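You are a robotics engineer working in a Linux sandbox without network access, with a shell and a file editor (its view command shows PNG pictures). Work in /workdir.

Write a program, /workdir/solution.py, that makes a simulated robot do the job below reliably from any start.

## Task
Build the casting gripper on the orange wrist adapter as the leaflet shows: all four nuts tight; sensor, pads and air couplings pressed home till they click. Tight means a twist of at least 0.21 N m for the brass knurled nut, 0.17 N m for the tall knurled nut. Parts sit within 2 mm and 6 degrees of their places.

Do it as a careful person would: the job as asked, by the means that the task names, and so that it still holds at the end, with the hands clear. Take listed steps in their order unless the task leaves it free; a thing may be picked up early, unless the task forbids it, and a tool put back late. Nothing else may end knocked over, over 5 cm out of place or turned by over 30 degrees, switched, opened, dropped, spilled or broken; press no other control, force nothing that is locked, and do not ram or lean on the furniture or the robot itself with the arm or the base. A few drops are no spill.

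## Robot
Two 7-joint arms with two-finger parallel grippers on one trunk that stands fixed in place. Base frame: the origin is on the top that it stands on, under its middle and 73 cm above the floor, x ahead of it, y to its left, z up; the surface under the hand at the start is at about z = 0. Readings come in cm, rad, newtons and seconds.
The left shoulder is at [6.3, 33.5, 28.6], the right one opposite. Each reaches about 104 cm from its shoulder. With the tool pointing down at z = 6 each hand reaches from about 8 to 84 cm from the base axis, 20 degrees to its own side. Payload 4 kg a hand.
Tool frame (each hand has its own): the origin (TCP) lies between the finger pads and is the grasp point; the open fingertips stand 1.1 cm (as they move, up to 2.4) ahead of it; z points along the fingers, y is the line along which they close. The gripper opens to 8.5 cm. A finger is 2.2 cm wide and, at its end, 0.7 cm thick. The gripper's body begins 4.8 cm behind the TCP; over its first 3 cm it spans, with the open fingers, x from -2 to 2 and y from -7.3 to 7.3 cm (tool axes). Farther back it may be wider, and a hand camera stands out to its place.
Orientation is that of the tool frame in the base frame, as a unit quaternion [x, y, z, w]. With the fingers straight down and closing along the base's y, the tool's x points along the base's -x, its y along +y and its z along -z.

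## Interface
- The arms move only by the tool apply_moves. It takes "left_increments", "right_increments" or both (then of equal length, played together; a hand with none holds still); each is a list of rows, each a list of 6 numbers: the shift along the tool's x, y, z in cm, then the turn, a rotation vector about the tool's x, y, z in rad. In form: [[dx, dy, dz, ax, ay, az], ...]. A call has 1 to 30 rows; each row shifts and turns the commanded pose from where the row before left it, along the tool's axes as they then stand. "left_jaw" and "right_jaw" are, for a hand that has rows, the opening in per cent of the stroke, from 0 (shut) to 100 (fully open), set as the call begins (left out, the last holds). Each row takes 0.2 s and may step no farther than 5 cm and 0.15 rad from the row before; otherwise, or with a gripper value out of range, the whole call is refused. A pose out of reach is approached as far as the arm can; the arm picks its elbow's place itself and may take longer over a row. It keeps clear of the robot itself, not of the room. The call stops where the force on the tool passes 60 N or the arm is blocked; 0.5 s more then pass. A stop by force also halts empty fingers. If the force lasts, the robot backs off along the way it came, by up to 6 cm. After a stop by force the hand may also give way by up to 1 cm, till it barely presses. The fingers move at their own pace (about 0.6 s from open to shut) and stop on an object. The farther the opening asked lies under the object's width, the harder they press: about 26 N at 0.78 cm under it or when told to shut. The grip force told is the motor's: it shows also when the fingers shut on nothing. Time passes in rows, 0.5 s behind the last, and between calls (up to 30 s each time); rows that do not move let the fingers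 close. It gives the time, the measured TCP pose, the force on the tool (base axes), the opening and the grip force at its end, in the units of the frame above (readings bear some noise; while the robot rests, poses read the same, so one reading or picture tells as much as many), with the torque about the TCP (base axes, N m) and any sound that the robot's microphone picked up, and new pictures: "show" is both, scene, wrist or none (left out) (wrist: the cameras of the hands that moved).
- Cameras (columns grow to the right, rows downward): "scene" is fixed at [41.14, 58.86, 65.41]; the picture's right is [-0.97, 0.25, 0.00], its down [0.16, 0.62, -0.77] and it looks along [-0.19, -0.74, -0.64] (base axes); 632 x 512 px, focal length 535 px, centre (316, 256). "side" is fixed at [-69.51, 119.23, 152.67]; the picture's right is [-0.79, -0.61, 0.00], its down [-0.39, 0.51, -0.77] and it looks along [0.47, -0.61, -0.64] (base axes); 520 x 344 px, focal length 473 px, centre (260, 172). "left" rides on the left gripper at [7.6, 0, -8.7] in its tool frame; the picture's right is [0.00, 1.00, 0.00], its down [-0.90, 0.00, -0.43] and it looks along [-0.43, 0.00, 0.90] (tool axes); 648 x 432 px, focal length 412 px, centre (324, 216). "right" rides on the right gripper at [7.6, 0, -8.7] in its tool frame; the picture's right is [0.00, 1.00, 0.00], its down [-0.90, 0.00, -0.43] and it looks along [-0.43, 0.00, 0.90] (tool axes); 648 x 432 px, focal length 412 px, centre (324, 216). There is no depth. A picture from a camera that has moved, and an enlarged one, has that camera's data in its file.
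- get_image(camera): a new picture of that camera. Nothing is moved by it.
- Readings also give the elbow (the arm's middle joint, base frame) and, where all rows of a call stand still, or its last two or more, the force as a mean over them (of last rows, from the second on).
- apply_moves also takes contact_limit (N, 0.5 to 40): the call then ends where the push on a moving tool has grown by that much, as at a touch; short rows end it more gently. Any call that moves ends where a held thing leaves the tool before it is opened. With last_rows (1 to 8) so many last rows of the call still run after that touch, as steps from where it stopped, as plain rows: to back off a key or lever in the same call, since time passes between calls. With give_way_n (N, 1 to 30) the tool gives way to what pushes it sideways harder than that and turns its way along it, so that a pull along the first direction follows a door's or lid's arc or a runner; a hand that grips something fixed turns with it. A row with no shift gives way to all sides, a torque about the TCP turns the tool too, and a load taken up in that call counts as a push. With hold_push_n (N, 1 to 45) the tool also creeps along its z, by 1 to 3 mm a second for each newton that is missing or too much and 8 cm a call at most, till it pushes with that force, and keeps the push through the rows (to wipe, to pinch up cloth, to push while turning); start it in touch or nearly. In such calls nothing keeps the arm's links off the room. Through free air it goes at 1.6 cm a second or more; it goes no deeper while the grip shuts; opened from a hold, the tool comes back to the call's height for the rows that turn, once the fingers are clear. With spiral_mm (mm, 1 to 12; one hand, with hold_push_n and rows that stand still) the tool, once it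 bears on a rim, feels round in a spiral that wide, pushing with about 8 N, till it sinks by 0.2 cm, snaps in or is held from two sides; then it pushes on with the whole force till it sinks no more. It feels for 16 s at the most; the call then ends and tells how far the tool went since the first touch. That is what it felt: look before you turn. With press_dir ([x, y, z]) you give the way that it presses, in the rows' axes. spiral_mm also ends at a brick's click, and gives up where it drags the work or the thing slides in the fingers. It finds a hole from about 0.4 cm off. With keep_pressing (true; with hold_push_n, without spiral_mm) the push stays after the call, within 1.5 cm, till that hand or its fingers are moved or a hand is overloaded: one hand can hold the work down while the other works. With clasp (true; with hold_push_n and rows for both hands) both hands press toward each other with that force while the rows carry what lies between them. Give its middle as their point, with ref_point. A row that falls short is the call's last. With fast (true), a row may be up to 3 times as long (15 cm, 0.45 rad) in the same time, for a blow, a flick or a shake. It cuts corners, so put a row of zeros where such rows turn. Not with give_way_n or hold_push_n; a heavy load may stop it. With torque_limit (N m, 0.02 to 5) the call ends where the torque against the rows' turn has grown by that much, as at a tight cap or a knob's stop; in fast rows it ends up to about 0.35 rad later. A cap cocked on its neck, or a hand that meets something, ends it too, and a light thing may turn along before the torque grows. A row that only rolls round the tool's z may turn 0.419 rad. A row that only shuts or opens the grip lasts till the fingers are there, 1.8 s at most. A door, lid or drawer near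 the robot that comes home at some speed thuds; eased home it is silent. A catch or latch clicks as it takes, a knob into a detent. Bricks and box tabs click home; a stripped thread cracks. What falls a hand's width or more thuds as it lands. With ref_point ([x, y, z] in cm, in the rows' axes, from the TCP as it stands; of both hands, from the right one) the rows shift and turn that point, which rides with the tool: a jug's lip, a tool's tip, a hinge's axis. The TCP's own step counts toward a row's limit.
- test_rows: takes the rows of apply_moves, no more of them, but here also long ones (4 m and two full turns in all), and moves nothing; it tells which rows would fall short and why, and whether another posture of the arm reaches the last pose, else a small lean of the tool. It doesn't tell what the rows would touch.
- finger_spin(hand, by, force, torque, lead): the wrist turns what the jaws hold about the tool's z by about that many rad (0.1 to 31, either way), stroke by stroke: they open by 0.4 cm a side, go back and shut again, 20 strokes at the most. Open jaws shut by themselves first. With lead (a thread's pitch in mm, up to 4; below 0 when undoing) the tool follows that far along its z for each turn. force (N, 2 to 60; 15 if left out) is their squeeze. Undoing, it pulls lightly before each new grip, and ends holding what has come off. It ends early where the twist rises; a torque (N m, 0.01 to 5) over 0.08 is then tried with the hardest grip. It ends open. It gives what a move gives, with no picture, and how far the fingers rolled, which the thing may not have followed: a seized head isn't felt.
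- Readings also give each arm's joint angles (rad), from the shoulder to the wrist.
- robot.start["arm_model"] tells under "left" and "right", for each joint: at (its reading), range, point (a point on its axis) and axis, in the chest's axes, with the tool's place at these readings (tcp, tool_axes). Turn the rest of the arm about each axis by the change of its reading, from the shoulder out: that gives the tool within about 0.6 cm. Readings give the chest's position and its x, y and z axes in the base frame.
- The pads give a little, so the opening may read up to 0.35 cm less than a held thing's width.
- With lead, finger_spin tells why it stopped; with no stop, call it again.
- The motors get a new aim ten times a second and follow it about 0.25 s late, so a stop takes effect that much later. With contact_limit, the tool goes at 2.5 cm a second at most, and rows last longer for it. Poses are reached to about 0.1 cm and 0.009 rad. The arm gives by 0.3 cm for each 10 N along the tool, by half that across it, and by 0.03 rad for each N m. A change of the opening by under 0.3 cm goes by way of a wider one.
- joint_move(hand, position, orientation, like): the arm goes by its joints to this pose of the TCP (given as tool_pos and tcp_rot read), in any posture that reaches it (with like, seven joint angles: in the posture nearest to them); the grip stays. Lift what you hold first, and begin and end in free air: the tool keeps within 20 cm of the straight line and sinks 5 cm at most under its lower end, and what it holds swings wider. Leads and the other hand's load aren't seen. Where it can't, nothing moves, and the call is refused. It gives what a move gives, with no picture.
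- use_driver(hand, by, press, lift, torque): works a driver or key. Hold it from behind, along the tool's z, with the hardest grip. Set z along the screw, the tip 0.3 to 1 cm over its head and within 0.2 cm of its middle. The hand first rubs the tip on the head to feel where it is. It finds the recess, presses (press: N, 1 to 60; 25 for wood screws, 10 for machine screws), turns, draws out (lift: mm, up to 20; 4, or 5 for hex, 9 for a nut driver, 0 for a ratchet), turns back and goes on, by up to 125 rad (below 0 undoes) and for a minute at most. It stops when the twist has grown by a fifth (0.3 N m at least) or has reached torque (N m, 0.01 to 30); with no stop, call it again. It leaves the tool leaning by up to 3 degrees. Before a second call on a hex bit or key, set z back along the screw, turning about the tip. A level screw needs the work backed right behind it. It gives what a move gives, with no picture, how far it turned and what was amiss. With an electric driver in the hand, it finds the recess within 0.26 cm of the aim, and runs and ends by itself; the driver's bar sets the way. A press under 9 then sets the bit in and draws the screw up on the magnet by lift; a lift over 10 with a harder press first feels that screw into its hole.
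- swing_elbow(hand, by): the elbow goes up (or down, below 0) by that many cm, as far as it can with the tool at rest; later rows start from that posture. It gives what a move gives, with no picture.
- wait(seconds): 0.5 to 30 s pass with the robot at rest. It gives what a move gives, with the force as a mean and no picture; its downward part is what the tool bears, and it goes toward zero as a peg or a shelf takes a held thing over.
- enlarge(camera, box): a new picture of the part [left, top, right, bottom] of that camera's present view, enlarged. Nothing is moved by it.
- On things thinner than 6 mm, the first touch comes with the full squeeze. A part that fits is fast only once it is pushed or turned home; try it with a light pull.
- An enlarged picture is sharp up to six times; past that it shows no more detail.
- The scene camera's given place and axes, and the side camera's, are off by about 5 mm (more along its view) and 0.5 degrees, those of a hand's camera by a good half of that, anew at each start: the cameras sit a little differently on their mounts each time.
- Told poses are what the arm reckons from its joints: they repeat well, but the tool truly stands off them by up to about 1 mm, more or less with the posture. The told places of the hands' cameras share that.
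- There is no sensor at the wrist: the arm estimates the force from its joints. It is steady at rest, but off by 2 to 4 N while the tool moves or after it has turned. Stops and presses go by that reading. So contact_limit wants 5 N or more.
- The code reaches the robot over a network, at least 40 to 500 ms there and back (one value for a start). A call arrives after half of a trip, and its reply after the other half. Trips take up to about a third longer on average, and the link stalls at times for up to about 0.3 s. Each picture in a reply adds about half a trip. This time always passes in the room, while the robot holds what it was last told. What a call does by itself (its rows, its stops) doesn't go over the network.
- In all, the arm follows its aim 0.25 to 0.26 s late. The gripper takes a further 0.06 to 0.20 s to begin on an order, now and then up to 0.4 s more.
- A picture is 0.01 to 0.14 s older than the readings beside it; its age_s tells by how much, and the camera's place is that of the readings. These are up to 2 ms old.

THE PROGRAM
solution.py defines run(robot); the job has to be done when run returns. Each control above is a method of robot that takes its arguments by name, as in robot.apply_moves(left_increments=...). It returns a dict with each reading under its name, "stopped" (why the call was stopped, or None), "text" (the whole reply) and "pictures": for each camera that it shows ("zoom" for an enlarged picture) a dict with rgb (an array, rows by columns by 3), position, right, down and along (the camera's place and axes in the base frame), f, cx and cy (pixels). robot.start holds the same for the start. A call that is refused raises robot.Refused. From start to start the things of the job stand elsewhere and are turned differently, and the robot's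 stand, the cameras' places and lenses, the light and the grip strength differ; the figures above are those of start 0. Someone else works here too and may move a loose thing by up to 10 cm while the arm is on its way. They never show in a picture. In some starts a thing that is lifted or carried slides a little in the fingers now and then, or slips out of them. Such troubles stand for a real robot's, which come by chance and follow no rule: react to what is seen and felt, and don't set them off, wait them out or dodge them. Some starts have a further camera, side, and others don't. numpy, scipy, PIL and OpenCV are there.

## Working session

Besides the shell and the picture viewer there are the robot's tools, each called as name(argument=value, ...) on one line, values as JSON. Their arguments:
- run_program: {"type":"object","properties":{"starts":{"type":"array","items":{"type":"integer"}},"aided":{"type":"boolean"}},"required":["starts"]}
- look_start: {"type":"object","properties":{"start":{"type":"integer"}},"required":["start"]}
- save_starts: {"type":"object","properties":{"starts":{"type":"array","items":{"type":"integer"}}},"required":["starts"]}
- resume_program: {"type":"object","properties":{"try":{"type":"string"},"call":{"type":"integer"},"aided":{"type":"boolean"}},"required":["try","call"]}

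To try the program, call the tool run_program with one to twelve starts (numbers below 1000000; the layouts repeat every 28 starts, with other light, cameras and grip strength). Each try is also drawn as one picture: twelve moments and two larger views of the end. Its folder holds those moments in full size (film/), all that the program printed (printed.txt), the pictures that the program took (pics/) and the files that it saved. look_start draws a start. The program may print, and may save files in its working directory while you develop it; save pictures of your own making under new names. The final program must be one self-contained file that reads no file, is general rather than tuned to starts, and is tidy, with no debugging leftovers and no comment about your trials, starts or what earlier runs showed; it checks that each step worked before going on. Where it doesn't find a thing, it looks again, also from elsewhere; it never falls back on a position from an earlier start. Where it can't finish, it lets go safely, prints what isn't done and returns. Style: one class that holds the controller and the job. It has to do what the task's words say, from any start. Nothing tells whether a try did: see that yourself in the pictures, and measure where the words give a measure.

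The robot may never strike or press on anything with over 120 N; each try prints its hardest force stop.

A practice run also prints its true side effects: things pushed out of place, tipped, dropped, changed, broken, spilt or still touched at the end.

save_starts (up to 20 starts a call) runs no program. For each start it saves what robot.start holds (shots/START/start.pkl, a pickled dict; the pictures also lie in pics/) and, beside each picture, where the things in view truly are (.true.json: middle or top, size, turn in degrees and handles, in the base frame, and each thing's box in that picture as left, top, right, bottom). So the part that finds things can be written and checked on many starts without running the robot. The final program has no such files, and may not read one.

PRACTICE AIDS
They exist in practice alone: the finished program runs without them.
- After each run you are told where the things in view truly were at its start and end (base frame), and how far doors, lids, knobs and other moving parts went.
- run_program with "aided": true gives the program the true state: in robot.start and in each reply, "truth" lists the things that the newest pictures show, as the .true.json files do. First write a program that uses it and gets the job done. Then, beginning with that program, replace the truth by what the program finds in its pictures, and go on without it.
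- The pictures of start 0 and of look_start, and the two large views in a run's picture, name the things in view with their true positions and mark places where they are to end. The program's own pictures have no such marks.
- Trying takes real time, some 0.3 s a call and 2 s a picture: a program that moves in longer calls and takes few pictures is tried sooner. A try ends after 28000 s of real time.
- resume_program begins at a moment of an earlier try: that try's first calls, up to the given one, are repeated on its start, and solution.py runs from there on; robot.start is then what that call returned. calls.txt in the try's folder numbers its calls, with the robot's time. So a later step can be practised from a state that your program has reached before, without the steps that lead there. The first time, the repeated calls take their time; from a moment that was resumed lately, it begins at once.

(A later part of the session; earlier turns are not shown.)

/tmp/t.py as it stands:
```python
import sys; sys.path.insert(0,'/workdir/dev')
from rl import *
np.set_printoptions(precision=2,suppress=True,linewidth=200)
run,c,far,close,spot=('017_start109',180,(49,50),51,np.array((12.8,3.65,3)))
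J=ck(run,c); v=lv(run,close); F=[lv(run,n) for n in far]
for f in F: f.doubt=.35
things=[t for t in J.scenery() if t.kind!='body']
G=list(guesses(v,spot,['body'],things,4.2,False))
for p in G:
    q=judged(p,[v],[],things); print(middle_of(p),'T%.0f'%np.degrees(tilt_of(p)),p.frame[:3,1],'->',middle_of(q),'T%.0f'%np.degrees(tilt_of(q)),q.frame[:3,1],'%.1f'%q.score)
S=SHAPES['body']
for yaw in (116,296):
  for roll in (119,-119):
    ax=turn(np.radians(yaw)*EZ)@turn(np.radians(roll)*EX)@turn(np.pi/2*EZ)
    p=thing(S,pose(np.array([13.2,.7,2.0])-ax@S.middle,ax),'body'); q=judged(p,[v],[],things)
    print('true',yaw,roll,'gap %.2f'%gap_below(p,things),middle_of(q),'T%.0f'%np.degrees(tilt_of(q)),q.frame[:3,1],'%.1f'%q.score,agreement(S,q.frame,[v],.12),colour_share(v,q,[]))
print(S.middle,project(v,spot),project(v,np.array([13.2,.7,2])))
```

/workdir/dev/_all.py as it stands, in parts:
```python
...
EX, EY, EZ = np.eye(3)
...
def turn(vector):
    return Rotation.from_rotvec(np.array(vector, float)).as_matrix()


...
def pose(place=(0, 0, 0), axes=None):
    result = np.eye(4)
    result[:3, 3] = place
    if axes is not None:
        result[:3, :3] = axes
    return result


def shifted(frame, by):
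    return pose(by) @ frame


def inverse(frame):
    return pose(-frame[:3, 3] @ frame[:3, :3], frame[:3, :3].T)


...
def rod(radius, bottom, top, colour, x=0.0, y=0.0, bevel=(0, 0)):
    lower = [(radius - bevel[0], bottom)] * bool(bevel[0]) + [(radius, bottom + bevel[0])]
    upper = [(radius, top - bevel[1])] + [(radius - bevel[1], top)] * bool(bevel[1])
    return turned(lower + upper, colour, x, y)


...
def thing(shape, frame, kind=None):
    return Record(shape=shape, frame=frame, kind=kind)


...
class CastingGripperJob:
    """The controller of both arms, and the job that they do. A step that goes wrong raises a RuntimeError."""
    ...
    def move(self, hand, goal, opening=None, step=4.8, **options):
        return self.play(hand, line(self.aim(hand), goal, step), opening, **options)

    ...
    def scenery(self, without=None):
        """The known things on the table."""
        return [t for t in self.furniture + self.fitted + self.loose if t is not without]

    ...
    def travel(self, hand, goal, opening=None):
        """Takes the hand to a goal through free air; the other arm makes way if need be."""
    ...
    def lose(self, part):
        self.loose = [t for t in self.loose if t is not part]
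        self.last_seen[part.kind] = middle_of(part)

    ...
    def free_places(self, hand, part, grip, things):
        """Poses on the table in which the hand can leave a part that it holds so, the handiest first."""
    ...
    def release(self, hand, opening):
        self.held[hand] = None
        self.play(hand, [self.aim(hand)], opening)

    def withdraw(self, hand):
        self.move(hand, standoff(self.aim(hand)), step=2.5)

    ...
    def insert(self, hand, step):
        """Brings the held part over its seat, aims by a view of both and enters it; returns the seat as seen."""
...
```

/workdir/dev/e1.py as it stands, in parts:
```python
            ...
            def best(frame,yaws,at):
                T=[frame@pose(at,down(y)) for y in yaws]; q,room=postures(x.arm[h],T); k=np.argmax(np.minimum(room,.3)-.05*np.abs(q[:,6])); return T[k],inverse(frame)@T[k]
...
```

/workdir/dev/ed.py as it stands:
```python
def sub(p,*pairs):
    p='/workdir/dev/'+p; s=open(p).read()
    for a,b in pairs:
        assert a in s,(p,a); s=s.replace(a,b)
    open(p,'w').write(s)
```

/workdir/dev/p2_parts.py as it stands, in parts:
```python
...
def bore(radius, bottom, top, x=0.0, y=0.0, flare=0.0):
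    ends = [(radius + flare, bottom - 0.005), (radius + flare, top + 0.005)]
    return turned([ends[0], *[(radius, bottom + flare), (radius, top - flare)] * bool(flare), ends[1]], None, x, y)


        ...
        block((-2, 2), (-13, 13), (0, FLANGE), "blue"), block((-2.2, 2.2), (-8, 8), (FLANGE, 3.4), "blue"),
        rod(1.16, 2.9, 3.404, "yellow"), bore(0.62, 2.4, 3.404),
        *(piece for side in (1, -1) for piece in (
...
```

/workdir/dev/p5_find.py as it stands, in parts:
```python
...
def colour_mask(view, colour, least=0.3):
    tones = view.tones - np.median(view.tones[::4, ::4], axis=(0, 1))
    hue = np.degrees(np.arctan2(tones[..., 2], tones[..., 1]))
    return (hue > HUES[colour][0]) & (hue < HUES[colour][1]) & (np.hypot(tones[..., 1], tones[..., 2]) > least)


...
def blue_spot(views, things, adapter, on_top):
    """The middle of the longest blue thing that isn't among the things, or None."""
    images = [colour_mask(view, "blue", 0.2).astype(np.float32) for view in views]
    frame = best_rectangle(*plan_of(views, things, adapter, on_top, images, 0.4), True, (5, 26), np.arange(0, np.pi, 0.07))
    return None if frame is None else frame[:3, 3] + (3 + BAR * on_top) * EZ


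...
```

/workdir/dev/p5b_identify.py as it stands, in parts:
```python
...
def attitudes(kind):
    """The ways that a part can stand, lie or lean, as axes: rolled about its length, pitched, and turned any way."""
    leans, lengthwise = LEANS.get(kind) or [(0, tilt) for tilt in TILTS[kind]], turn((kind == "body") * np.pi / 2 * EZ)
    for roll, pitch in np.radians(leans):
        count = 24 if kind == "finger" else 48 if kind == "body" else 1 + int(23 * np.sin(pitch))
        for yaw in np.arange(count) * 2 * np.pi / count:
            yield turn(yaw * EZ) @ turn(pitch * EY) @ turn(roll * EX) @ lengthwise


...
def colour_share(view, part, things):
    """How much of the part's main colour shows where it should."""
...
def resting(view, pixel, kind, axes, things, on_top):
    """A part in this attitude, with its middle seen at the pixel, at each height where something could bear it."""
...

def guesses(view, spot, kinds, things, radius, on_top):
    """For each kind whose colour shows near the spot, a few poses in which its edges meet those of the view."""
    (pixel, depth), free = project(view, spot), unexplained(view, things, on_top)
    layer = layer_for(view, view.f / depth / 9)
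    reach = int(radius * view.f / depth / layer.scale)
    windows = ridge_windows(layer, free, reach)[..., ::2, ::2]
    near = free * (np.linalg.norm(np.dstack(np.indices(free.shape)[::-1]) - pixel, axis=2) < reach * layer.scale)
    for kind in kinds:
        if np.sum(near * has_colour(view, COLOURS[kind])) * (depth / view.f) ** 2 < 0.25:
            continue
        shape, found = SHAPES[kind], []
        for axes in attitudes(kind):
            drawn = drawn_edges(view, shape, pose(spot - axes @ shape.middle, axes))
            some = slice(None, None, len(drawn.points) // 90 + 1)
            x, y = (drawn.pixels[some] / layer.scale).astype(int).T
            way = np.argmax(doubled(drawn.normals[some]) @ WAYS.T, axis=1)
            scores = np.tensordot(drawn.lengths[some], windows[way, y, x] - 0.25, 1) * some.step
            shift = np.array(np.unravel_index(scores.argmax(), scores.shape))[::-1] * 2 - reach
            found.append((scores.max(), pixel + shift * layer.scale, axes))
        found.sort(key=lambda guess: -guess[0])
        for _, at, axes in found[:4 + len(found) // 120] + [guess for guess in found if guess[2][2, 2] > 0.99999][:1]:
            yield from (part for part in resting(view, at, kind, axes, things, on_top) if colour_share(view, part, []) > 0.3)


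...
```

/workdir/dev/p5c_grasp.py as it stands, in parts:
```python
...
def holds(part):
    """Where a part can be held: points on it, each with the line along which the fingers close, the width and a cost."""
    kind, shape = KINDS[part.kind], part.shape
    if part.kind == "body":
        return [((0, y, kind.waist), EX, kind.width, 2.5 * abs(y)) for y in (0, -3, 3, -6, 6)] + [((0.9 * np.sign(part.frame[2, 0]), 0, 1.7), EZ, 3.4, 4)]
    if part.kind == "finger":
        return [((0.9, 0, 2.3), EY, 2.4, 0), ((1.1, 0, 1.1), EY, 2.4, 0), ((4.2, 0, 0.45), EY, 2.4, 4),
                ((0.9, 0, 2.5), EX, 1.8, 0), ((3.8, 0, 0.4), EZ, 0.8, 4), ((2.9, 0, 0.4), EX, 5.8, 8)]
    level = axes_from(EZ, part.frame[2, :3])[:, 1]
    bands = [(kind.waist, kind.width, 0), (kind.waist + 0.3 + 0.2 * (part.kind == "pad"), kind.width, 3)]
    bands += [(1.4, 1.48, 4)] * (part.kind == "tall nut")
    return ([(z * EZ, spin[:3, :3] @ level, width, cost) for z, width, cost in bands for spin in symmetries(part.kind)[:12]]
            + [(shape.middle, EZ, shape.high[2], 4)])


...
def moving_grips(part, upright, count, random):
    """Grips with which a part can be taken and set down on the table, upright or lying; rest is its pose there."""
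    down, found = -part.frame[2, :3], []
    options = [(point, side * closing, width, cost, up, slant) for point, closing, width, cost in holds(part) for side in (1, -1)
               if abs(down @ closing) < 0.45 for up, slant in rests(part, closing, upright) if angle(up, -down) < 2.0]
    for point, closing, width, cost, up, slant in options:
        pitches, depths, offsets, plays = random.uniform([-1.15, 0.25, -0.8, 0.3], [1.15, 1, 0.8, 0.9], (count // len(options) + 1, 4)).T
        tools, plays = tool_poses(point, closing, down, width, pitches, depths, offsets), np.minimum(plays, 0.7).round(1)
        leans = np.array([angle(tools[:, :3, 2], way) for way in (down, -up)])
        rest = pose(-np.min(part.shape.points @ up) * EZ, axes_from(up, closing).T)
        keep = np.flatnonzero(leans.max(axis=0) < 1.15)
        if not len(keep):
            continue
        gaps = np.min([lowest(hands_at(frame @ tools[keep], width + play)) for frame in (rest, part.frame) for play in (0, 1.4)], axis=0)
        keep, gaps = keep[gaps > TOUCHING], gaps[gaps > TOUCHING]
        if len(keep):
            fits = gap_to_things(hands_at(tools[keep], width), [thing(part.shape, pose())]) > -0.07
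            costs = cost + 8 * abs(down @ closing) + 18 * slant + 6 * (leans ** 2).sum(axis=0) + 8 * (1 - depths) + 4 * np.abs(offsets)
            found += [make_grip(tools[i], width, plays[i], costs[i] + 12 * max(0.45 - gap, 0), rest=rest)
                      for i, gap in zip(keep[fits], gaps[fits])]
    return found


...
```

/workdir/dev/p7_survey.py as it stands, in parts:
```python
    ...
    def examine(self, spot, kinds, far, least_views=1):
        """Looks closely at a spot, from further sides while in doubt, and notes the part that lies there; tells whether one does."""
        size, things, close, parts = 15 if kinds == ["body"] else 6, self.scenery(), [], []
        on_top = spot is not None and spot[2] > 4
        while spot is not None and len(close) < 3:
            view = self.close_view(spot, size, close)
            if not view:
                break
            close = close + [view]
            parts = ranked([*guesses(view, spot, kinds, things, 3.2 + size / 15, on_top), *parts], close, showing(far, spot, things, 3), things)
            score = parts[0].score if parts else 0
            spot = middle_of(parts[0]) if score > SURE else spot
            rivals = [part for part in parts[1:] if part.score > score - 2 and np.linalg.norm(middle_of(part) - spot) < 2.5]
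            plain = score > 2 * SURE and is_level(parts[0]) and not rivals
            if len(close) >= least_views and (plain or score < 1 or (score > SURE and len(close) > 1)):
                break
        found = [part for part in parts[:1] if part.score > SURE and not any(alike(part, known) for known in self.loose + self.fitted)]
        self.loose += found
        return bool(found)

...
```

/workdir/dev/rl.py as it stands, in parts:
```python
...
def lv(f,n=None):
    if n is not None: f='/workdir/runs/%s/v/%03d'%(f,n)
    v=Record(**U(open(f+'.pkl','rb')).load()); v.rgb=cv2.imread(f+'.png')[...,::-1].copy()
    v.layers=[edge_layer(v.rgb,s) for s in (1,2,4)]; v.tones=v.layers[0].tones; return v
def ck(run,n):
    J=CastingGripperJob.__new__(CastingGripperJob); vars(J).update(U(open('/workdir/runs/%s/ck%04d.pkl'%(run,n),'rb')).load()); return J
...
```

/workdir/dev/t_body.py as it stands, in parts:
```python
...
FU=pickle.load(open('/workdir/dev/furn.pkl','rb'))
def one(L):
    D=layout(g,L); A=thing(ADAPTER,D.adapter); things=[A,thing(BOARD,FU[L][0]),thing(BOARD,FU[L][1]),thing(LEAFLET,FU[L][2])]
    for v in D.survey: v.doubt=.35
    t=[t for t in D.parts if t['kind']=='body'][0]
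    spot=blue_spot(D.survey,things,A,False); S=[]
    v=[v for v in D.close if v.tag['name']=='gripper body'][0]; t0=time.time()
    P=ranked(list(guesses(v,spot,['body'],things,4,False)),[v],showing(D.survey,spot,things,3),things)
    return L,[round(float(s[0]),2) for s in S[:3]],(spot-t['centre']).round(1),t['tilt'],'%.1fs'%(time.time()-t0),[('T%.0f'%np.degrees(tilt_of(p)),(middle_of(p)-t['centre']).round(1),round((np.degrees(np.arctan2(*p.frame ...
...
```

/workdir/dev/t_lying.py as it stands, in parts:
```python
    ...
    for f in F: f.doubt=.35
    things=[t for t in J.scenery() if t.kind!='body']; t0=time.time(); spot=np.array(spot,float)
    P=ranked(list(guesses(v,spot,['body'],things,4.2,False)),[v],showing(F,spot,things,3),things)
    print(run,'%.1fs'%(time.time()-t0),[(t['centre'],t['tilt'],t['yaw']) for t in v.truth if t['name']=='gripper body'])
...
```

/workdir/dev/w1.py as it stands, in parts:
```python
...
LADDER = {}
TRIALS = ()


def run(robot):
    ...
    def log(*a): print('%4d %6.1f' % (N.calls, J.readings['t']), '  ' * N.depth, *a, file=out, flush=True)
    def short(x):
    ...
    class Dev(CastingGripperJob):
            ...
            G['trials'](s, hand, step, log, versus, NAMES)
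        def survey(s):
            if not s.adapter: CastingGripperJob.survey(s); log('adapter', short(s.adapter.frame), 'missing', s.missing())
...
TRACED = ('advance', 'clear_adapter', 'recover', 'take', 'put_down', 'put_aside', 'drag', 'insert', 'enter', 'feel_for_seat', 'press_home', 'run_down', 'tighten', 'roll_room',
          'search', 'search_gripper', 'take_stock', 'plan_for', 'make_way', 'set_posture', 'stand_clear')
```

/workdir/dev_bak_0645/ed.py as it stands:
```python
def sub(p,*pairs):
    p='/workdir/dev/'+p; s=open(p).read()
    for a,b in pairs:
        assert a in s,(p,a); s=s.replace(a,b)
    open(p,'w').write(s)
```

```bash
cd /workdir/dev; python3 - <<'EOF'
from ed import sub
sub('p5b_identify.py',('48 if kind == "body"','160 if kind == "body"'))
sub('p2_parts.py',('rod(1.16, 2.9, 3.404, "yellow"), bore(0.62, 2.4, 3.404),','rod(1.16, 2.9, 3.404, "yellow"), bore(0.62, 2.4, 3.404), bore(1.3, 0, 0.65),'))
EOF
python3 t_lying.py; python3 /tmp/t.py | head -30
```

```text
017_start107 10.0s [([26.8, -35.0, 3.8], 83, -136.0)]
   [ 26.74 -34.98   3.71] T83 y axis [0.71 0.69 0.11] s 80.2 gap -0.07
   [ 27.03 -35.2    3.62] T88 y axis [0.74 0.66 0.1 ] s -8.6 gap -0.03
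   [ 26.57 -34.67   4.63] T85 y axis [ 0.76  0.64 -0.07] s -16.0 gap -0.01
plan right body cost 18 gap 0.61 w 3.4 tool on part [2.4  0.21 1.7 ] [-0.98 -0.21  0.  ] place (array([ 11.37, -68.06,   1.16]), array([-0.5 , -0.29,  0.81]), 'low 0.13') 1s
017_start109 9.9s [([13.2, 0.7, 2.0], 119, 116.0)]
   [11.05  5.28  2.08] T120 y axis [-0.45  0.89  0.02] s 4.5 gap -0.10
   [11.17  4.99  2.27] T120 y axis [-0.45  0.89  0.04] s 1.6 gap -0.07
   [12.24  7.6   1.46] T127 y axis [ 0.44 -0.9  -0.01] s -17.1 gap -0.74
plan left tall nut cost 2 gap 0.72 w 2.5 tool on part [ 0.14 -0.17  4.53] [ 0.01 -0.01 -1.  ] place (array([43.46, 45.13,  0.01]), array([0., 0., 1.]), 'low 2.40') 2s
[11.14  5.4   1.97] T122 [-0.45  0.89  0.  ] -> [11.21  5.16  1.45] T120 [-0.44  0.9  -0.05] 4.9
[10.54  6.72  2.63] T122 [-0.45  0.89 -0.09] -> [10.67  6.18  1.69] T119 [-0.43  0.9  -0.08] 4.9
[13.64 -0.16  2.2 ] T90 [-0.45  0.89  0.  ] -> [13.59 -0.26  2.11] T88 [-0.45  0.89 -0.02] -13.3
[10.56  6.7   3.77] T121 [-0.41  0.88 -0.24] -> [10.35  6.22  3.93] T116 [-0.41  0.88 -0.25] -3.9
[12.72  1.81  3.13] T90 [-0.45  0.89  0.09] -> [12.67  1.65  3.45] T89 [-0.44  0.89  0.11] -5.7
[11.46  4.61  3.77] T121 [-0.44  0.86 -0.24] -> [11.7   4.05  2.67] T119 [-0.41  0.87 -0.28] -16.0
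[13.31  0.77  3.13] T90 [-0.45  0.89 -0.09] -> [12.83  1.41  4.51] T88 [-0.45  0.89  0.02] -13.6
[12.27  7.88  2.63] T122 [ 0.42 -0.9  -0.09] -> [11.97  7.94  2.52] T126 [ 0.45 -0.89 -0.07] 0.3
[12.27  7.88  2.63] T122 [ 0.42 -0.9   0.09] -> [12.    7.76  2.75] T127 [ 0.43 -0.9   0.08] 0.4
[11.42  4.92  2.63] T122 [-0.45  0.89  0.09] -> [11.37  4.82  1.53] T120 [-0.44  0.9  -0.02] 7.7
[10.58  6.4   3.77] T121 [-0.47  0.85  0.24] -> [10.58  5.95  3.25] T117 [-0.46  0.87  0.17] -7.4
[12.38  0.64  3.13] T90 [-0.49  0.87  0.09] -> [12.52  0.55  2.96] T92 [-0.47  0.88  0.01] -20.1
[12.53  7.53  1.97] T122 [ 0.42 -0.91  0.  ] -> [12.14  7.75  2.21] T125 [ 0.44 -0.9   0.03] -1.3
[12.65  0.09  2.2 ] T90 [-0.49  0.87  0.  ] -> [12.72  0.18  1.94] T93 [-0.47  0.88 -0.1 ] -24.5
[11.15  3.04  5.09] T90 [-0.44  0.86 -0.24] -> [11.23  3.24  5.22] T94 [-0.44  0.89 -0.11] -3.4
[12.45  2.35  5.09] T90 [-0.47  0.85  0.24] -> [12.47  2.02  4.3 ] T84 [-0.46  0.88  0.16] -9.3
[11.15  3.04  5.09] T90 [-0.47  0.85 -0.24] -> [11.33  2.96  4.32] T93 [-0.39  0.76 -0.52] -38.3
[11.69  3.7   5.09] T90 [-0.44  0.86  0.24] -> [11.82  3.43  4.91] T89 [-0.45  0.89  0.09] -13.6
[12.03  8.17  3.77] T121 [ 0.41 -0.88  0.24] -> [11.73  7.96  3.61] T128 [ 0.44 -0.9   0.06] -9.8
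[12.46  7.01  3.77] T121 [ 0.44 -0.86 -0.24] -> [12.51  6.68  2.98] T126 [ 0.45 -0.88 -0.12] -3.4
[12.17  7.95  3.77] T121 [ 0.41 -0.88 -0.24] -> [12.03  7.55  3.29] T126 [ 0.46 -0.87 -0.19] -8.3
[13.38  5.37  2.63] T122 [ 0.45 -0.89 -0.09] -> [13.18  5.44  2.7 ] T126 [ 0.45 -0.89 -0.09] -4.5
[14.83  0.49  3.21] T0 [-0.45  0.89  0.  ] -> [14.81  0.56  3.21] T0 [-0.47  0.88 -0.  ] -33.1
true 116 119 gap -0.02 [13.1   1.11  2.12] T120 [ 0.44 -0.9  -0.01] -27.6 (np.float64(25.095919351898317), np.float64(137.9308568335519)) 0.13636363636363635
true 116 -119 gap -0.02 [13.32  0.75  2.13] T119 [ 0.44 -0.9   0.01] 20.9 (np.float64(63.42941666043951), np.float64(141.6972022377253)) 0.7973856209150327
true 296 119 gap -0.02 [13.33  0.75  2.13] T119 [-0.44  0.9  -0.01] 20.6 (np.float64(63.13203982252373), np.float64(141.73190518066116)) 0.7973856209150327
true 296 -119 gap -0.02 [13.11  1.11  2.12] T120 [-0.44  0.9   0.01] -26.9 (np.float64(25.215027114614283), np.float64(137.9774103176652)) 0.16233766233766234
[0.  0.  3.2] (array([327.86, 168.95]), np.float64(35.076040025619605)) (array([312.36, 194.65]), np.float64(37.63093114308241))
```

```bash
cd /workdir/dev; python3 - <<'EOF'
from ed import sub
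sub('p5b_identify.py',('160 if kind == "body"','96 if kind == "body"'),
('''            yield from (part for part in resting(view, at, kind, axes, things, on_top) if colour_share(view, part, []) > 0.3)
''','''            for part in resting(view, at, kind, axes, things, on_top):
                part = slid_onto_colour(view, part, things) if kind == "body" else part
                if colour_share(view, part, []) > 0.3:
                    yield part
'''),
('''def guesses(view''','''def slid_onto_colour(view, part, things):
    """A long part slid along its length, which its edges hardly tell, to where its colour shows best."""
    slid = [thing(part.shape, part.frame @ pose(way * EY), part.kind) for way in np.arange(-8, 9) * 0.75]
    return slid[np.argmax([colour_share(view, other, things) - 0.002 * abs(k - 8) for k, other in enumerate(slid)])]


def guesses(view'''))
EOF
python3 t_lying.py; python3 /tmp/t.py | head -30; sed -i 's/^def one(L):/def one(L):\n    np.set_printoptions(precision=1,suppress=True)/' t_body.py; (time python3 t_body.py) 2>&1 | cut -c1-170
```

```text
017_start107 8.2s [([26.8, -35.0, 3.8], 83, -136.0)]
   [ 26.74 -34.98   3.71] T83 y axis [0.71 0.69 0.11] s 80.2 gap -0.07
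   [ 26.47 -35.53   3.69] T88 y axis [0.71 0.7  0.07] s -9.1 gap 0.07
   [ 27.15 -35.35   3.85] T114 y axis [0.66 0.71 0.24] s -19.9 gap -0.01
plan right body cost 18 gap 0.61 w 3.4 tool on part [2.4  0.21 1.7 ] [-0.98 -0.21  0.  ] place (array([ 11.37, -68.06,   1.16]), array([-0.5 , -0.29,  0.81]), 'low 0.13') 1s
017_start109 8.1s [([13.2, 0.7, 2.0], 119, 116.0)]
   [10.43  6.54  2.1 ] T120 y axis [-0.44  0.9   0.  ] s 0.1 gap 0.08
   [12.93  1.24  3.42] T114 y axis [-0.46  0.87  0.18] s -11.5 gap 0.01
   [12.31  2.46  2.92] T118 y axis [-0.43  0.9  -0.11] s -12.0 gap 0.03
plan left tall nut cost 2 gap 0.72 w 2.5 tool on part [ 0.14 -0.17  4.53] [ 0.01 -0.01 -1.  ] place (array([43.46, 45.13,  0.01]), array([0., 0., 1.]), 'low 2.40') 2s
[12.52  2.7   3.03] T122 [-0.44  0.89 -0.09] -> [12.58  2.11  2.67] T118 [-0.44  0.9  -0.08] 4.2
[10.93  5.8   3.77] T121 [-0.43  0.87 -0.24] -> [11.14  5.41  2.8 ] T120 [-0.42  0.86 -0.28] -25.9
[12.52  2.04  2.99] T90 [-0.44  0.89 -0.09] -> [12.23  2.63  4.67] T88 [-0.44  0.9  -0.  ] -9.3
[10.62  6.58  1.97] T122 [-0.44  0.9   0.  ] -> [10.61  6.38  1.37] T120 [-0.44  0.9  -0.03] 7.9
[15.32  1.67  2.24] T122 [ 0.44 -0.89 -0.09] -> [15.35  1.54  1.53] T124 [ 0.44 -0.9   0.02] -12.2
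[12.42  0.42  5.09] T90 [-0.49  0.84  0.24] -> [12.22  0.8   5.35] T88 [-0.45  0.85  0.26] -6.3
[13.22 -1.17  3.06] T90 [-0.5   0.86  0.09] -> [13.39 -1.22  2.96] T94 [-0.48  0.88 -0.02] -24.3
[13.29  0.46  2.2 ] T90 [-0.44  0.9   0.  ] -> [13.15  0.66  2.58] T89 [-0.44  0.9   0.02] -11.7
[12.94  1.47  3.41] T121 [-0.49  0.84  0.24] -> [13.11  1.01  2.64] T119 [-0.45  0.89  0.09] 18.5
[12.18  0.86  5.09] T90 [-0.43  0.87 -0.24] -> [12.14  0.97  5.19] T89 [-0.44  0.89 -0.13] 1.6
[13.39 -1.47  2.2 ] T90 [-0.5   0.87  0.  ] -> [13.51 -1.42  2.42] T94 [-0.48  0.87 -0.15] -33.2
[12.78  7.04  1.97] T122 [ 0.44 -0.9   0.  ] -> [12.75  6.81  1.4 ] T123 [ 0.45 -0.89 -0.08] -7.4
[13.35  0.16  2.93] T90 [-0.44  0.89  0.09] -> [13.27  0.45  3.52] T89 [-0.44  0.89  0.13] -9.0
[15.    2.09  2.32] T121 [ 0.43 -0.87 -0.24] -> [14.94  2.2   2.  ] T124 [ 0.46 -0.88 -0.13] -22.7
[17.34 -4.53  3.21] T0 [-0.44  0.9   0.  ] -> [17.29 -4.86  3.21] T0 [-0.45  0.89 -0.  ] -28.1
[17.34 -4.53  3.21] T0 [-0.44  0.9   0.  ] -> [17.29 -4.86  3.21] T0 [-0.45  0.89 -0.  ] -28.1
true 116 119 gap -0.02 [13.1   1.11  2.12] T120 [ 0.44 -0.9  -0.01] -27.6 (np.float64(25.095919351898317), np.float64(137.9308568335519)) 0.13636363636363635
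true 116 -119 gap -0.02 [13.32  0.75  2.13] T119 [ 0.44 -0.9   0.01] 20.9 (np.float64(63.42941666043951), np.float64(141.6972022377253)) 0.7973856209150327
true 296 119 gap -0.02 [13.33  0.75  2.13] T119 [-0.44  0.9  -0.01] 20.6 (np.float64(63.13203982252373), np.float64(141.73190518066116)) 0.7973856209150327
true 296 -119 gap -0.02 [13.11  1.11  2.12] T120 [-0.44  0.9   0.01] -26.9 (np.float64(25.215027114614283), np.float64(137.9774103176652)) 0.16233766233766234
[0.  0.  3.2] (array([327.86, 168.95]), np.float64(35.076040025619605)) (array([312.36, 194.65]), np.float64(37.63093114308241))
0 [] [-0.1  0.1 -0.2] 0 10.0s [('T0', ([0.1, 0.1, 0. ]), (0.0), (139.6)), ('T0', ([0.1, 0.1, 0. ]), (-0.0), (120.7))]
1 [] [-0.   0.  -0.2] 0 8.3s [('T0', ([-0.,  0.,  0.]), (-0.0), (104.2)), ('T1', ([-0.,  0., -0.]), (-0.0), (92.5))]
2 [] [ 0.5  0.1 -0.2] 0 8.4s [('T0', ([-0.1,  0.1,  0. ]), (-0.1), (137.7)), ('T0', ([-0.1,  0.1,  0. ]), (-0.1), (122.2))]
3 [] [-0.1  0.1 -0.2] 0 8.5s [('T0', ([-0.1,  0. ,  0. ]), (-0.4), (118.7)), ('T1', ([-0.1,  0. ,  0. ]), (-0.3), (110.3))]
4 [] [-0.3 -0.2 -0.2] 0 8.7s [('T0', ([-0. ,  0.1,  0. ]), (0.1), (123.8)), ('T0', ([-0. ,  0.1,  0. ]), (0.0), (109.7))]
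5 [] [ 0.1  0.2 -0.2] 0 8.5s [('T0', ([0.1, 0. , 0. ]), (-0.2), (139.6)), ('T0', ([ 0.1,  0. , -0. ]), (-0.3), (128.2))]
6 [] [ 0.1 -0.  -0.2] 0 8.7s [('T0', ([-0.,  0.,  0.]), (-0.2), (108.0)), ('T0', ([-0.,  0., -0.]), (-0.2), (97.0))]
7 [] [ 0.4 -0.  -0.2] 0 8.8s [('T0', ([0.1, 0.1, 0. ]), (-0.2), (105.6)), ('T1', ([0.1, 0.2, 0.1]), (-0.1), (98.8))]
8 [] [ 0.5 -0.7 -0.2] 0 8.3s [('T0', ([-0.1, -0.2,  0. ]), (0.1), (70.4)), ('T0', ([-0.1, -0.2, -0. ]), (0.1), (61.4))]
9 [] [-0.3  0.2 -0.2] 0 8.6s [('T0', ([ 0., -0.,  0.]), (0.0), (142.7)), ('T0', ([-0. , -0. , -0.1]), (0.0), (134.6))]
10 [] [-0.1 -0.1 -0.2] 0 9.3s [('T0', ([-0., -0.,  0.]), (-0.5), (125.1)), ('T0', ([ 0. , -0. ,  0.1]), (-0.3), (107.7))]
11 [] [ 0.   0.2 -0.2] 0 8.9s [('T0', ([0. , 0.1, 0. ]), (0.3), (113.2)), ('T0', ([-0. ,  0.1, -0.1]), (0.3), (103.4))]
12 [] [-0.1  0.  -0.2] 0 8.7s [('T0', ([-0. ,  0.1,  0. ]), (0.3), (113.6)), ('T0', ([-0. ,  0.1,  0. ]), (0.3), (101.5))]
13 [] [ 0.5  0.4 -0.2] 0 8.1s [('T0', ([-0.2,  0.1,  0. ]), (0.1), (119.8)), ('T0', ([-0.2,  0.1,  0. ]), (0.1), (108.1))]
14 [] [-0.1 -0.2 -0.2] 0 8.5s [('T0', ([-0. , -0.1,  0. ]), (-0.1), (86.6)), ('T0', ([-0. , -0.1, -0.1]), (-0.0), (78.9))]
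15 [] [-0.3  0.1 -0.2] 0 8.3s [('T0', ([-0.1,  0.1,  0. ]), (0.3), (107.1)), ('T0', ([-0.1,  0.1, -0. ]), (0.3), (94.7))]
16 [] [ 2.  -0.9 -0.2] 0 8.7s [('T0', ([0., 0., 0.]), (0.1), (123.1)), ('T0', ([0., 0., 0.]), (0.2), (109.5))]
17 [] [-0.1  0.1 -0.2] 0 8.6s [('T0', ([-0.,  0.,  0.]), (-0.2), (114.3)), ('T0', ([-0. ,  0. , -0.1]), (-0.3), (109.2))]
18 [] [-0.3  0.  -0.2] 0 8.9s [('T0', ([-0.1,  0. ,  0. ]), (-0.1), (120.9)), ('T0', ([-0.1,  0. ,  0. ]), (-0.2), (108.2))]
19 [] [ 0.1  0.5 -0.2] 0 9.0s [('T0', ([-0., -0.,  0.]), (-0.0), (122.0)), ('T0', ([-0., -0.,  0.]), (-0.1), (106.8))]
20 [] [ 0.5 -0.1 -0.2] 0 8.9s [('T0', ([-0.1,  0. ,  0. ]), (0.4), (149.4)), ('T0', ([-0.1,  0. , -0. ]), (0.4), (139.9))]
21 [] [ 0.1 -0.6 -0.2] 0 8.5s [('T0', ([-0.2, -0.1,  0. ]), (0.7), (143.5)), ('T0', ([-0.3, -0.1, -0. ]), (0.6), (131.2))]
22 [] [-0.2  0.1 -0.2] 0 8.4s [('T0', ([-0.1,  0. ,  0. ]), (0.3), (124.3)), ('T0', ([-0.1,  0. , -0.1]), (0.3), (112.3))]
23 [] [-0.   0.2 -0.2] 0 8.6s [('T0', ([0.2, 0.1, 0. ]), (0.3), (88.1)), ('T0', ([ 0.2,  0.1, -0. ]), (0.4), (77.9))]
24 [] [-0.   0.  -0.2] 0 8.7s [('T0', ([0.1, 0.2, 0. ]), (0.7), (110.0)), ('T0', ([0.1, 0.2, 0. ]), (0.7), (100.5))]
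25 [] [ 0.1 -0.2 -0.2] 0 8.4s [('T0', ([0.1, 0.1, 0. ]), (0.1), (108.4)), ('T0', ([ 0.1,  0.1, -0. ]), (0.1), (96.5))]
26 [] [-0.   0.1 -0.2] 0 8.5s [('T0', ([-0.,  0.,  0.]), (0.2), (121.4)), ('T0', ([-0.1,  0. , -0.1]), (0.2), (116.4))]
27 [] [-0.3  0.2 -0.3] 3 9.8s [('T2', ([-0.1,  0.1, -0. ]), (0.4), (67.2)), ('T0', ([-0.1,  0.1, -0.1]), (0.4), (61.9))]

real	2m19.082s
user	4m32.804s
sys	0m1.231s
```

```bash
cd /workdir/dev; grep -n "^def plan_of" -A22 p5_find.py; grep -n "^def best_rectangle" -A18 p5_find.py; grep -n "^def colour_mask" -A10 p*.py | cut -d- -f3-; cat > /tmp/t.py <<'EOF'
import sys; sys.path.insert(0,'/workdir/dev')
from rl import *
np.set_printoptions(precision=2,suppress=True,linewidth=200)
run,c,far,close,spot=('017_start109',180,(49,50),51,np.array((12.8,3.65,3)))
J=ck(run,c); v=lv(run,close); F=[lv(run,n) for n in far]
things=[t for t in J.scenery() if t.kind!='body']
print(blue_spot([v],things,J.adapter,False),blue_spot([v]+F,things,J.adapter,False),blue_spot(F,things,J.adapter,False))
cv2.imwrite('/workdir/pics/m.png',np.hstack([(colour_mask(w,'blue',k)*255).astype(np.uint8)[::2,::2] for w,k in ((v,.22),(v,.12),(F[0],.2),(F[1],.2))]))
EOF
python3 /tmp/t.py
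```

```text
135:def plan_of(views, things, adapter, on_top, images, blur):
136-    """A plan of what the images show just above the ground beside the things, or on top of them; and the plan's points."""
137-    ground = carry(adapter.frame, PLAN)
138-    level = ground_level(ground + 20 * on_top * EZ, things)
139-    points = ground + (level + 1.3)[..., None] * EZ
140-    plan = from_above(views, [unexplained(view, things, on_top) for view in views], images, points, blur)
141-    return plan * ((level > 3) & (shape_gap(HALO, PLAN) < 0) if on_top else ground[..., 0] > -2), points
142-
143-
144-def blue_spot(views, things, adapter, on_top):
145-    """The middle of the longest blue thing that isn't among the things, or None."""
146-    images = [colour_mask(view, "blue", 0.2).astype(np.float32) for view in views]
147-    frame = best_rectangle(*plan_of(views, things, adapter, on_top, images, 0.4), True, (5, 26), np.arange(0, np.pi, 0.07))
148-    return None if frame is None else frame[:3, 3] + (3 + BAR * on_top) * EZ
149-
150-
151-def busy_spots(views, things, adapter):
152-    """Places where the views show something that the things don't account for, the clearest first."""
153-    return peaks(*plan_of(views, things, adapter, False, [business(view) for view in views], 1.0), 0.12)
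76:def best_rectangle(plan, points, allowed, size, yaws):
77-    """The pose of the rectangle that stands out most from what lies around it in a plan."""
78-    reach = np.arange(-int(np.hypot(*size) / 2 / CELL) - 8, int(np.hypot(*size) / 2 / CELL) + 9) * CELL
79-    around, best = np.dstack(np.meshgrid(reach, reach, [0.0], indexing="ij")), (0, None)
80-    for yaw in yaws:
81-        gap = (np.abs(around @ turn(yaw * EZ))[..., :2] - np.divide(size, 2)).max(axis=2)
82-        kernel = -np.sign(gap) * (np.abs(gap) < 1.5)
83-        scores = cv2.filter2D(plan, -1, (kernel / (kernel > 0).sum()).astype(np.float32)) * allowed
84-        best = max(best, (scores.max(), pose(points.reshape(-1, 3)[scores.argmax()] * [1, 1, 0], turn(yaw * EZ))), key=lambda pair: pair[0])
85-    return best[1]
86-
87-
88-def paleness(view):
89-    tone = view.tones[..., 0]
90-    return np.clip(tone - np.percentile(tone[::4, ::4], 45), 0, 0.4)
91-
92-
93-def business(view):
94-    layer = view.layers[0]
p5_find.py:8:def colour_mask(view, colour, least=0.3):
    tones = view.tones - np.median(view.tones[::4, ::4], axis=(0, 1))
    hue = np.degrees(np.arctan2(tones[..., 2], tones[..., 1]))
    return (hue > HUES[colour][0]) & (hue < HUES[colour][1]) & (np.hypot(tones[..., 1], tones[..., 2]) > least)


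def orange_place(views):
    """The place on the table that most looks like the orange plate, or None."""
    grid = np.dstack(np.meshgrid(np.arange(10.0, 55), np.arange(-100.0, 100), [1.0], indexing="ij"))
    votes = sum(sample(colour_mask(view, "orange").astype(np.float32), project(view, grid)[0]) for view in views)
    votes = cv2.blur(np.minimum(votes, 2) ** 2, (17, 17))
[14.55  0.91  3.  ] [12.78  3.9   3.  ] [12.78  3.65  3.  ]
```

View /workdir/pics/m.png

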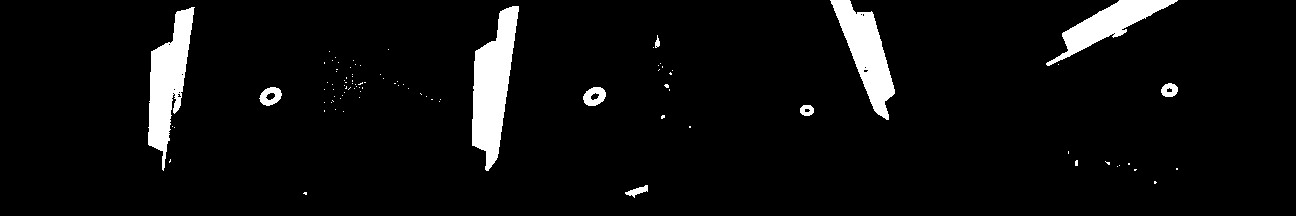

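```bash
cd /workdir/dev; python3 - <<'EOF'
from ed import sub
s=open('p5b_identify.py').read(); a=s.index('def slid_onto_colour'); b=s.index('def guesses(view'); open('p5b_identify.py','w').write(s[:a]+s[b:])
sub('p5b_identify.py',('''            for part in resting(view, at, kind, axes, things, on_top):
                part = slid_onto_colour(view, part, things) if kind == "body" else part
                if colour_share(view, part, []) > 0.3:
                    yield part
''','''            yield from (part for part in resting(view, at, kind, axes, things, on_top) if colour_share(view, part, []) > 0.3)
'''),('96 if kind == "body"','120 if kind == "body"'))
sub('p7_survey.py',('''            if not view:
                break
            close = close + [view]
''','''            if view and kinds == ["body"]:
                spot = blue_spot([view], things, self.adapter, on_top)
            if not view or spot is None:
                break
            close = close + [view]
'''))
EOF
sed -i 's/t0=time.time(); spot=np.array(spot,float)/t0=time.time(); spot=blue_spot([v],things,J.adapter,False); print(spot)/' t_lying.py; python3 t_lying.py
sed -i "s/^    P=ranked/    spot=blue_spot([v],things,A,False)\n    P=ranked/" t_body.py; (python3 t_body.py | cut -c1-130 > /tmp/tb.txt 2>&1 &)
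```

```text
[ 29.03 -37.5    3.  ]
017_start107 8.5s [([26.8, -35.0, 3.8], 83, -136.0)]
   [ 26.74 -34.97   3.71] T83 y axis [0.71 0.69 0.11] s 79.9 gap -0.08
   [ 27.38 -35.54   3.38] T111 y axis [0.71 0.69 0.12] s -10.4 gap 0.02
   [ 26.71 -34.49   4.76] T85 y axis [ 0.77  0.64 -0.08] s -19.2 gap 0.01
plan right body cost 18 gap 0.61 w 3.4 tool on part [2.4  0.21 1.7 ] [-0.98 -0.21  0.  ] place (array([ 11.37, -68.06,   1.16]), array([-0.5 , -0.29,  0.81]), 'low 0.13') 1s
[14.55  0.91  3.  ]
017_start109 8.2s [([13.2, 0.7, 2.0], 119, 116.0)]
   [13.31  0.7   2.09] T120 y axis [-0.44  0.9  -0.01] s 34.2 gap 0.03
   [13.12  0.93  3.16] T120 y axis [-0.44  0.89  0.15] s -6.8 gap -0.04
   [12.06  3.13  2.48] T119 y axis [-0.43  0.89 -0.16] s -8.6 gap -0.75
plan left tall nut cost 2 gap 0.72 w 2.5 tool on part [0.2  0.29 4.57] [-0.07 -0.1  -0.99] place (array([43.46, 45.13,  0.01]), array([0., 0., 1.]), 'low 2.37') 2s
```

```bash
cd /workdir/dev; python3 - <<'EOF'
from ed import sub
sub('p5c_grasp.py',('''               if abs(down @ closing) < 0.45 for up''','''               if abs(down @ closing) < askew for up'''),
('''    down, found = -part.frame[2, :3], []
''','''    down, askew, found = -part.frame[2, :3], 0.6 if part.kind == "body" else 0.45, []
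'''),
('''        return [((0, y, kind.waist), EX, kind.width, 2.5 * abs(y)) for y in (0, -3, 3, -6, 6)] + [((0.9 * np.sign(part.frame[2, 0]), 0, 1.7), EZ, 3.4, 4)]''',
'''        by_its_top = ((0.9 * np.sign(part.frame[2, 0]), 0, 1.7), EZ, 3.4, 4)
        return [((0, y, kind.waist), EX, kind.width, 2.5 * abs(y)) for y in (0, -3, 3, -6, 6)] + [by_its_top]'''))
EOF
python3 t_lying.py | grep plan
```

```text
plan right body cost 18 gap 0.61 w 3.4 tool on part [2.4  0.21 1.7 ] [-0.98 -0.21  0.  ] place (array([ 11.37, -68.06,   1.16]), array([-0.5 , -0.29,  0.81]), 'low 0.13') 1s
plan left tall nut cost 2 gap 0.72 w 2.5 tool on part [-0.14 -0.21  4.62] [ 0.11  0.15 -0.98] place (array([ 10.97, -21.12,   0.01]), array([0., 0., 1.]), 'low 2.40') 8s
```

```bash
cd /workdir/dev; python3 - <<'EOF'
from ed import sub
sub('w1.py',('TRIALS = ()\n','TRIALS = ()\nDROP = {}\n'),
('''        def survey(s):''','''        def insert(s, hand, step):
            roll = DROP.pop(int(here.split('start')[-1]), None) if step.kind == 'body' else None
            if roll:
                part = s.held[hand]; grip = Record(tool=inverse(part.in_hand), opening=6, rest=pose(5 * EZ, turn(roll * EY)))
                place = next(s.free_places(hand, part, grip, s.things())); log('DROP at', short(place))
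                s.travel(hand, shifted(place, 4 * EZ) @ grip.tool); s.move(hand, place @ grip.tool)
                part.frame = place; s.release(hand, 8); s.lose(part); s.withdraw(hand); raise RuntimeError('dropped on purpose')
            return CastingGripperJob.insert(s, hand, step)
        def survey(s):'''),
("'search', 'search_gripper',","'search', 'search_gripper', 'resume', 'work_in',"))
EOF
cat t_dry.py | head -60; sleep 60; cat /tmp/tb.txt | cut -c1-110
```

```text
from t_plan import *
def dry(L):
    J=job(L); R=J.robot; T=time.time(); out=[]
    J.confirm=lambda part,view:None
    J.seen_in_seat=lambda h,s,seat:seat
    J.measure_hold=lambda h,v:False
    J.survey=lambda:None
    take=J.take; am=R.apply_moves; cur=[0]
    def tk(plan): cur[0]=plan.grip.width; take(plan)
    J.take=tk
    def moves(**k):
        r=am(**k)
        for h in HANDS:
            if k.get(h+'_jaw')==0 or 'torque_limit' in k and h+'_jaw' in k: R.w[h]=cur[0]
        r=R.reply(); r['heard']='snap'; return r
    R.apply_moves=moves
    def spin(hand,**k): r=R.reply(); r['stopped']='twist'; return r
    R.finger_spin=spin
    J.lower=lambda h,by,step,force:J.move(h,shifted(J.aim(h),-min(by-.35,2.5 if force<10 else .3)*EZ),step=step)
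    rr=J.roll_room
    def roll(*a): r=rr(*a); out.append(r); return r
    J.roll_room=roll
    import io,contextlib; buf=io.StringIO(); sp=J.set_posture
    def setp(h): print('posture',h,sys._getframe(1).f_code.co_name,J.tool(h)[:3,3].round(),J.joints(h).round(1)); sp(h)
    J.set_posture=setp; re=J.reach
    def reach(h,goal,o=None):
        q=J.joints(h); r=re(h,goal,o)
        if not r: print('no reach',h,sys._getframe(2).f_code.co_name,goal[:3,3].round(),'from',q.round(1),'now',J.joints(h).round(1),'want',postures(J.arms[h],[goal])[0][0].round(1),'gap',J.room_at(h,[goal],8.5,J.surroundings())[0].round(1))
        return r
    J.reach=reach
    with contextlib.redirect_stdout(buf): J.build()
    ls=buf.getvalue().split('\n'); out='\n'.join(ls if len(ls)<8 else ls[:2]+['... %d'%len(ls)]+ls[-4:])
    return L,round(R.t),len(R.log),round(time.time()-T),out,'J',sum(l[1]=='J' for l in R.log),'S',sum(l[1]=='S' for l in R.log),'minq6 %.2f'%min(q[5] for h,q in R.trace)
if __name__=='__main__':
    for r in Pool(2).imap(dry,[int(a) for a in sys.argv[1:]] or range(28)): print(r,flush=True)
```

```bash
cd /workdir/dev; sed -i 's/-min(by-.35,2.5 if force<10 else .3)\*EZ/-min(by-.35,2.5 if force<10 else 1.15 if (by,force)==(3,12) else .3)*EZ/' t_dry.py; sleep 45; cat /tmp/tb.txt | cut -c1-100; time python3 t_dry.py 5 6 7 8 9 10 | cut -c1-300
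```

```text
0 [] [ 0.4  0.1 -0.2] 0 10.7s [('T0', ([0.1, 0.1, 0. ]), (0.0), (139.6)), ('T0', ([0.1, 0.1, 0. ]), 
1 [] [-0.  -2.  -0.2] 0 7.8s [('T0', ([-0.,  0.,  0.]), (0.0), (104.0)), ('T1', ([-0.,  0., -0.]), (
2 [] [-1.8  0.1 -0.2] 0 14.7s [('T0', ([-0.1,  0.1,  0. ]), (-0.1), (137.8)), ('T0', ([-0.1,  0.1,  
3 [] [-0.3 -0.1 -0.2] 0 12.2s [('T0', ([-0.1,  0. ,  0. ]), (-0.4), (118.7)), ('T1', ([-0.1,  0. ,  
4 [] [ 0.5 -0.2 -0.2] 0 16.0s [('T0', ([-0. ,  0.1,  0. ]), (0.1), (123.8)), ('T0', ([-0. ,  0.1, -0
5 [] [ 0.1  0.2 -0.2] 0 13.4s [('T0', ([0.1, 0. , 0. ]), (-0.2), (139.6)), ('T0', ([ 0.1,  0. , -0. 
6 [] [ 0.1 -0.  -0.2] 0 11.9s [('T0', ([-0.,  0.,  0.]), (-0.2), (108.0)), ('T0', ([-0.,  0., -0.]),
7 [] [ 0.4  0.2 -0.2] 0 11.0s [('T0', ([0.1, 0.1, 0. ]), (-0.2), (105.7)), ('T1', ([0.1, 0.2, 0.1]),
8 [] [-0.  -0.2 -0.2] 0 9.4s [('T0', ([-0.1, -0.2,  0. ]), (0.1), (70.3)), ('T0', ([-0.1, -0.2, -0. 
9 [] [ 0.2 -0.  -0.2] 0 9.9s [('T0', ([ 0., -0.,  0.]), (0.0), (142.7)), ('T0', ([-0. , -0. , -0.1])
10 [] [-0.1 -0.1 -0.2] 0 9.4s [('T0', ([-0., -0.,  0.]), (-0.5), (125.1)), ('T0', ([ 0. , -0. ,  0.1
11 [] [ 0.  -0.  -0.2] 0 9.0s [('T0', ([0. , 0.1, 0. ]), (0.3), (113.3)), ('T0', ([ 0. ,  0.1, -0.1]
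12 [] [-0.1  0.3 -0.2] 0 8.9s [('T0', ([-0. ,  0.1,  0. ]), (0.3), (113.8)), ('T0', ([-0. ,  0.1,  0
13 [] [ 2.3  0.4 -0.2] 0 9.2s [('T0', ([-0.2,  0.1,  0. ]), (0.1), (119.8)), ('T0', ([-0.2,  0.1,  0
14 [] [-0.6 -0.2 -0.2] 0 8.8s [('T0', ([-0. , -0.1,  0. ]), (-0.1), (86.6)), ('T0', ([-0. , -0.1, -0
15 [] [-0.   0.4 -0.2] 0 9.6s [('T0', ([-0.1,  0.1,  0. ]), (0.3), (107.2)), ('T0', ([-0.1,  0.1, -0
16 [] [ 2.  -1.2 -0.2] 0 9.3s [('T0', ([0., 0., 0.]), (0.1), (123.1)), ('T0', ([0., 0., 0.]), (0.2),
17 [] [-0.1 -1.9 -0.2] 0 8.2s [('T0', ([-0. ,  0. , -0.1]), (-0.3), (109.2)), ('T0', ([ 0. , -0.5,  
18 [] [-0.1  0.  -0.2] 0 8.9s [('T0', ([-0.1,  0. ,  0. ]), (-0.1), (120.9)), ('T0', ([-0.1,  0. ,  
19 [] [-0.2  0.2 -0.2] 0 8.6s [('T0', ([-0., -0.,  0.]), (-0.1), (138.7)), ('T0', ([-0., -0., -0.]),
20 [] [-1.2 -0.1 -0.2] 0 8.6s [('T0', ([-0.1,  0. ,  0. ]), (0.4), (168.8)), ('T0', ([-0.1,  0. ,  0
21 [] [-0.4 -0.6 -0.2] 0 8.7s [('T0', ([-0.2, -0.1,  0. ]), (0.7), (165.0)), ('T0', ([-0.2, -0.1, -0
22 [] [-0.4  0.1 -0.2] 0 9.3s [('T0', ([-0.1,  0. ,  0. ]), (0.3), (124.3)), ('T0', ([-0.1,  0. , -0
23 [] [ 0.2  1.7 -0.2] 0 9.0s [('T0', ([0.2, 0.1, 0. ]), (0.3), (88.1)), ('T0', ([ 0.2,  0.1, -0. ])
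24 [] [-0.   0.5 -0.2] 0 9.4s [('T0', ([0.1, 0.2, 0. ]), (0.7), (108.4)), ('T0', ([0.1, 0.2, 0. ]), 
25 [] [-0.4 -0.2 -0.2] 0 9.1s [('T0', ([0.1, 0.1, 0. ]), (0.2), (118.0)), ('T0', ([ 0.1,  0.1, -0. ]
26 [] [-0.   0.1 -0.2] 0 9.2s [('T0', ([-0.,  0.,  0.]), (0.2), (121.4)), ('T0', ([-0.1,  0. , -0.1]
27 [] [-0.3 -1.8 -0.3] 3 9.8s [('T2', ([-0.1,  0.1, -0. ]), (0.4), (68.0)), ('T0', ([-0.1,  0.1, -0.
(5, 733, 283, 14, 'The gripper is built.\n', 'J', 2, 'S', 4, 'minq6 0.28')
(6, 748, 295, 13, 'The gripper is built.\n', 'J', 2, 'S', 1, 'minq6 0.27')
(7, 780, 301, 14, 'The gripper is built.\n', 'J', 2, 'S', 6, 'minq6 0.27')
(8, 779, 305, 16, 'The gripper is built.\n', 'J', 2, 'S', 6, 'minq6 0.30')
(9, 151, 90, 32, 'no reach right make_way [ 36. -33.  32.] from [ 1.4 -0.   0.   1.7  0.   1.5  1.5] now [ 1.4 -0.   0.   1.7  0.   1.5  1.5] want [-0.  -0.   0.   1.8  0.   1.3  0. ] gap [1.2]\nno reach right make_way [ 36. -33.  32.] from [ 1.4 -0.   0.   1.7  0.   1.5  1.5] now [ 1.4 -0.   0.   1
(10, 700, 267, 55, 'Setback: no hand can take the red coupling.\nSetback: no hand can take the red coupling.\n... 8\nSetback: no hand can take the red coupling.\nGiving up: the setbacks do not end.\nNot fitted: red coupling.\n', 'J', 2, 'S', 4, 'minq6 0.25')
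real	1m25.086s
user	2m16.989s
sys	0m5.730s
```

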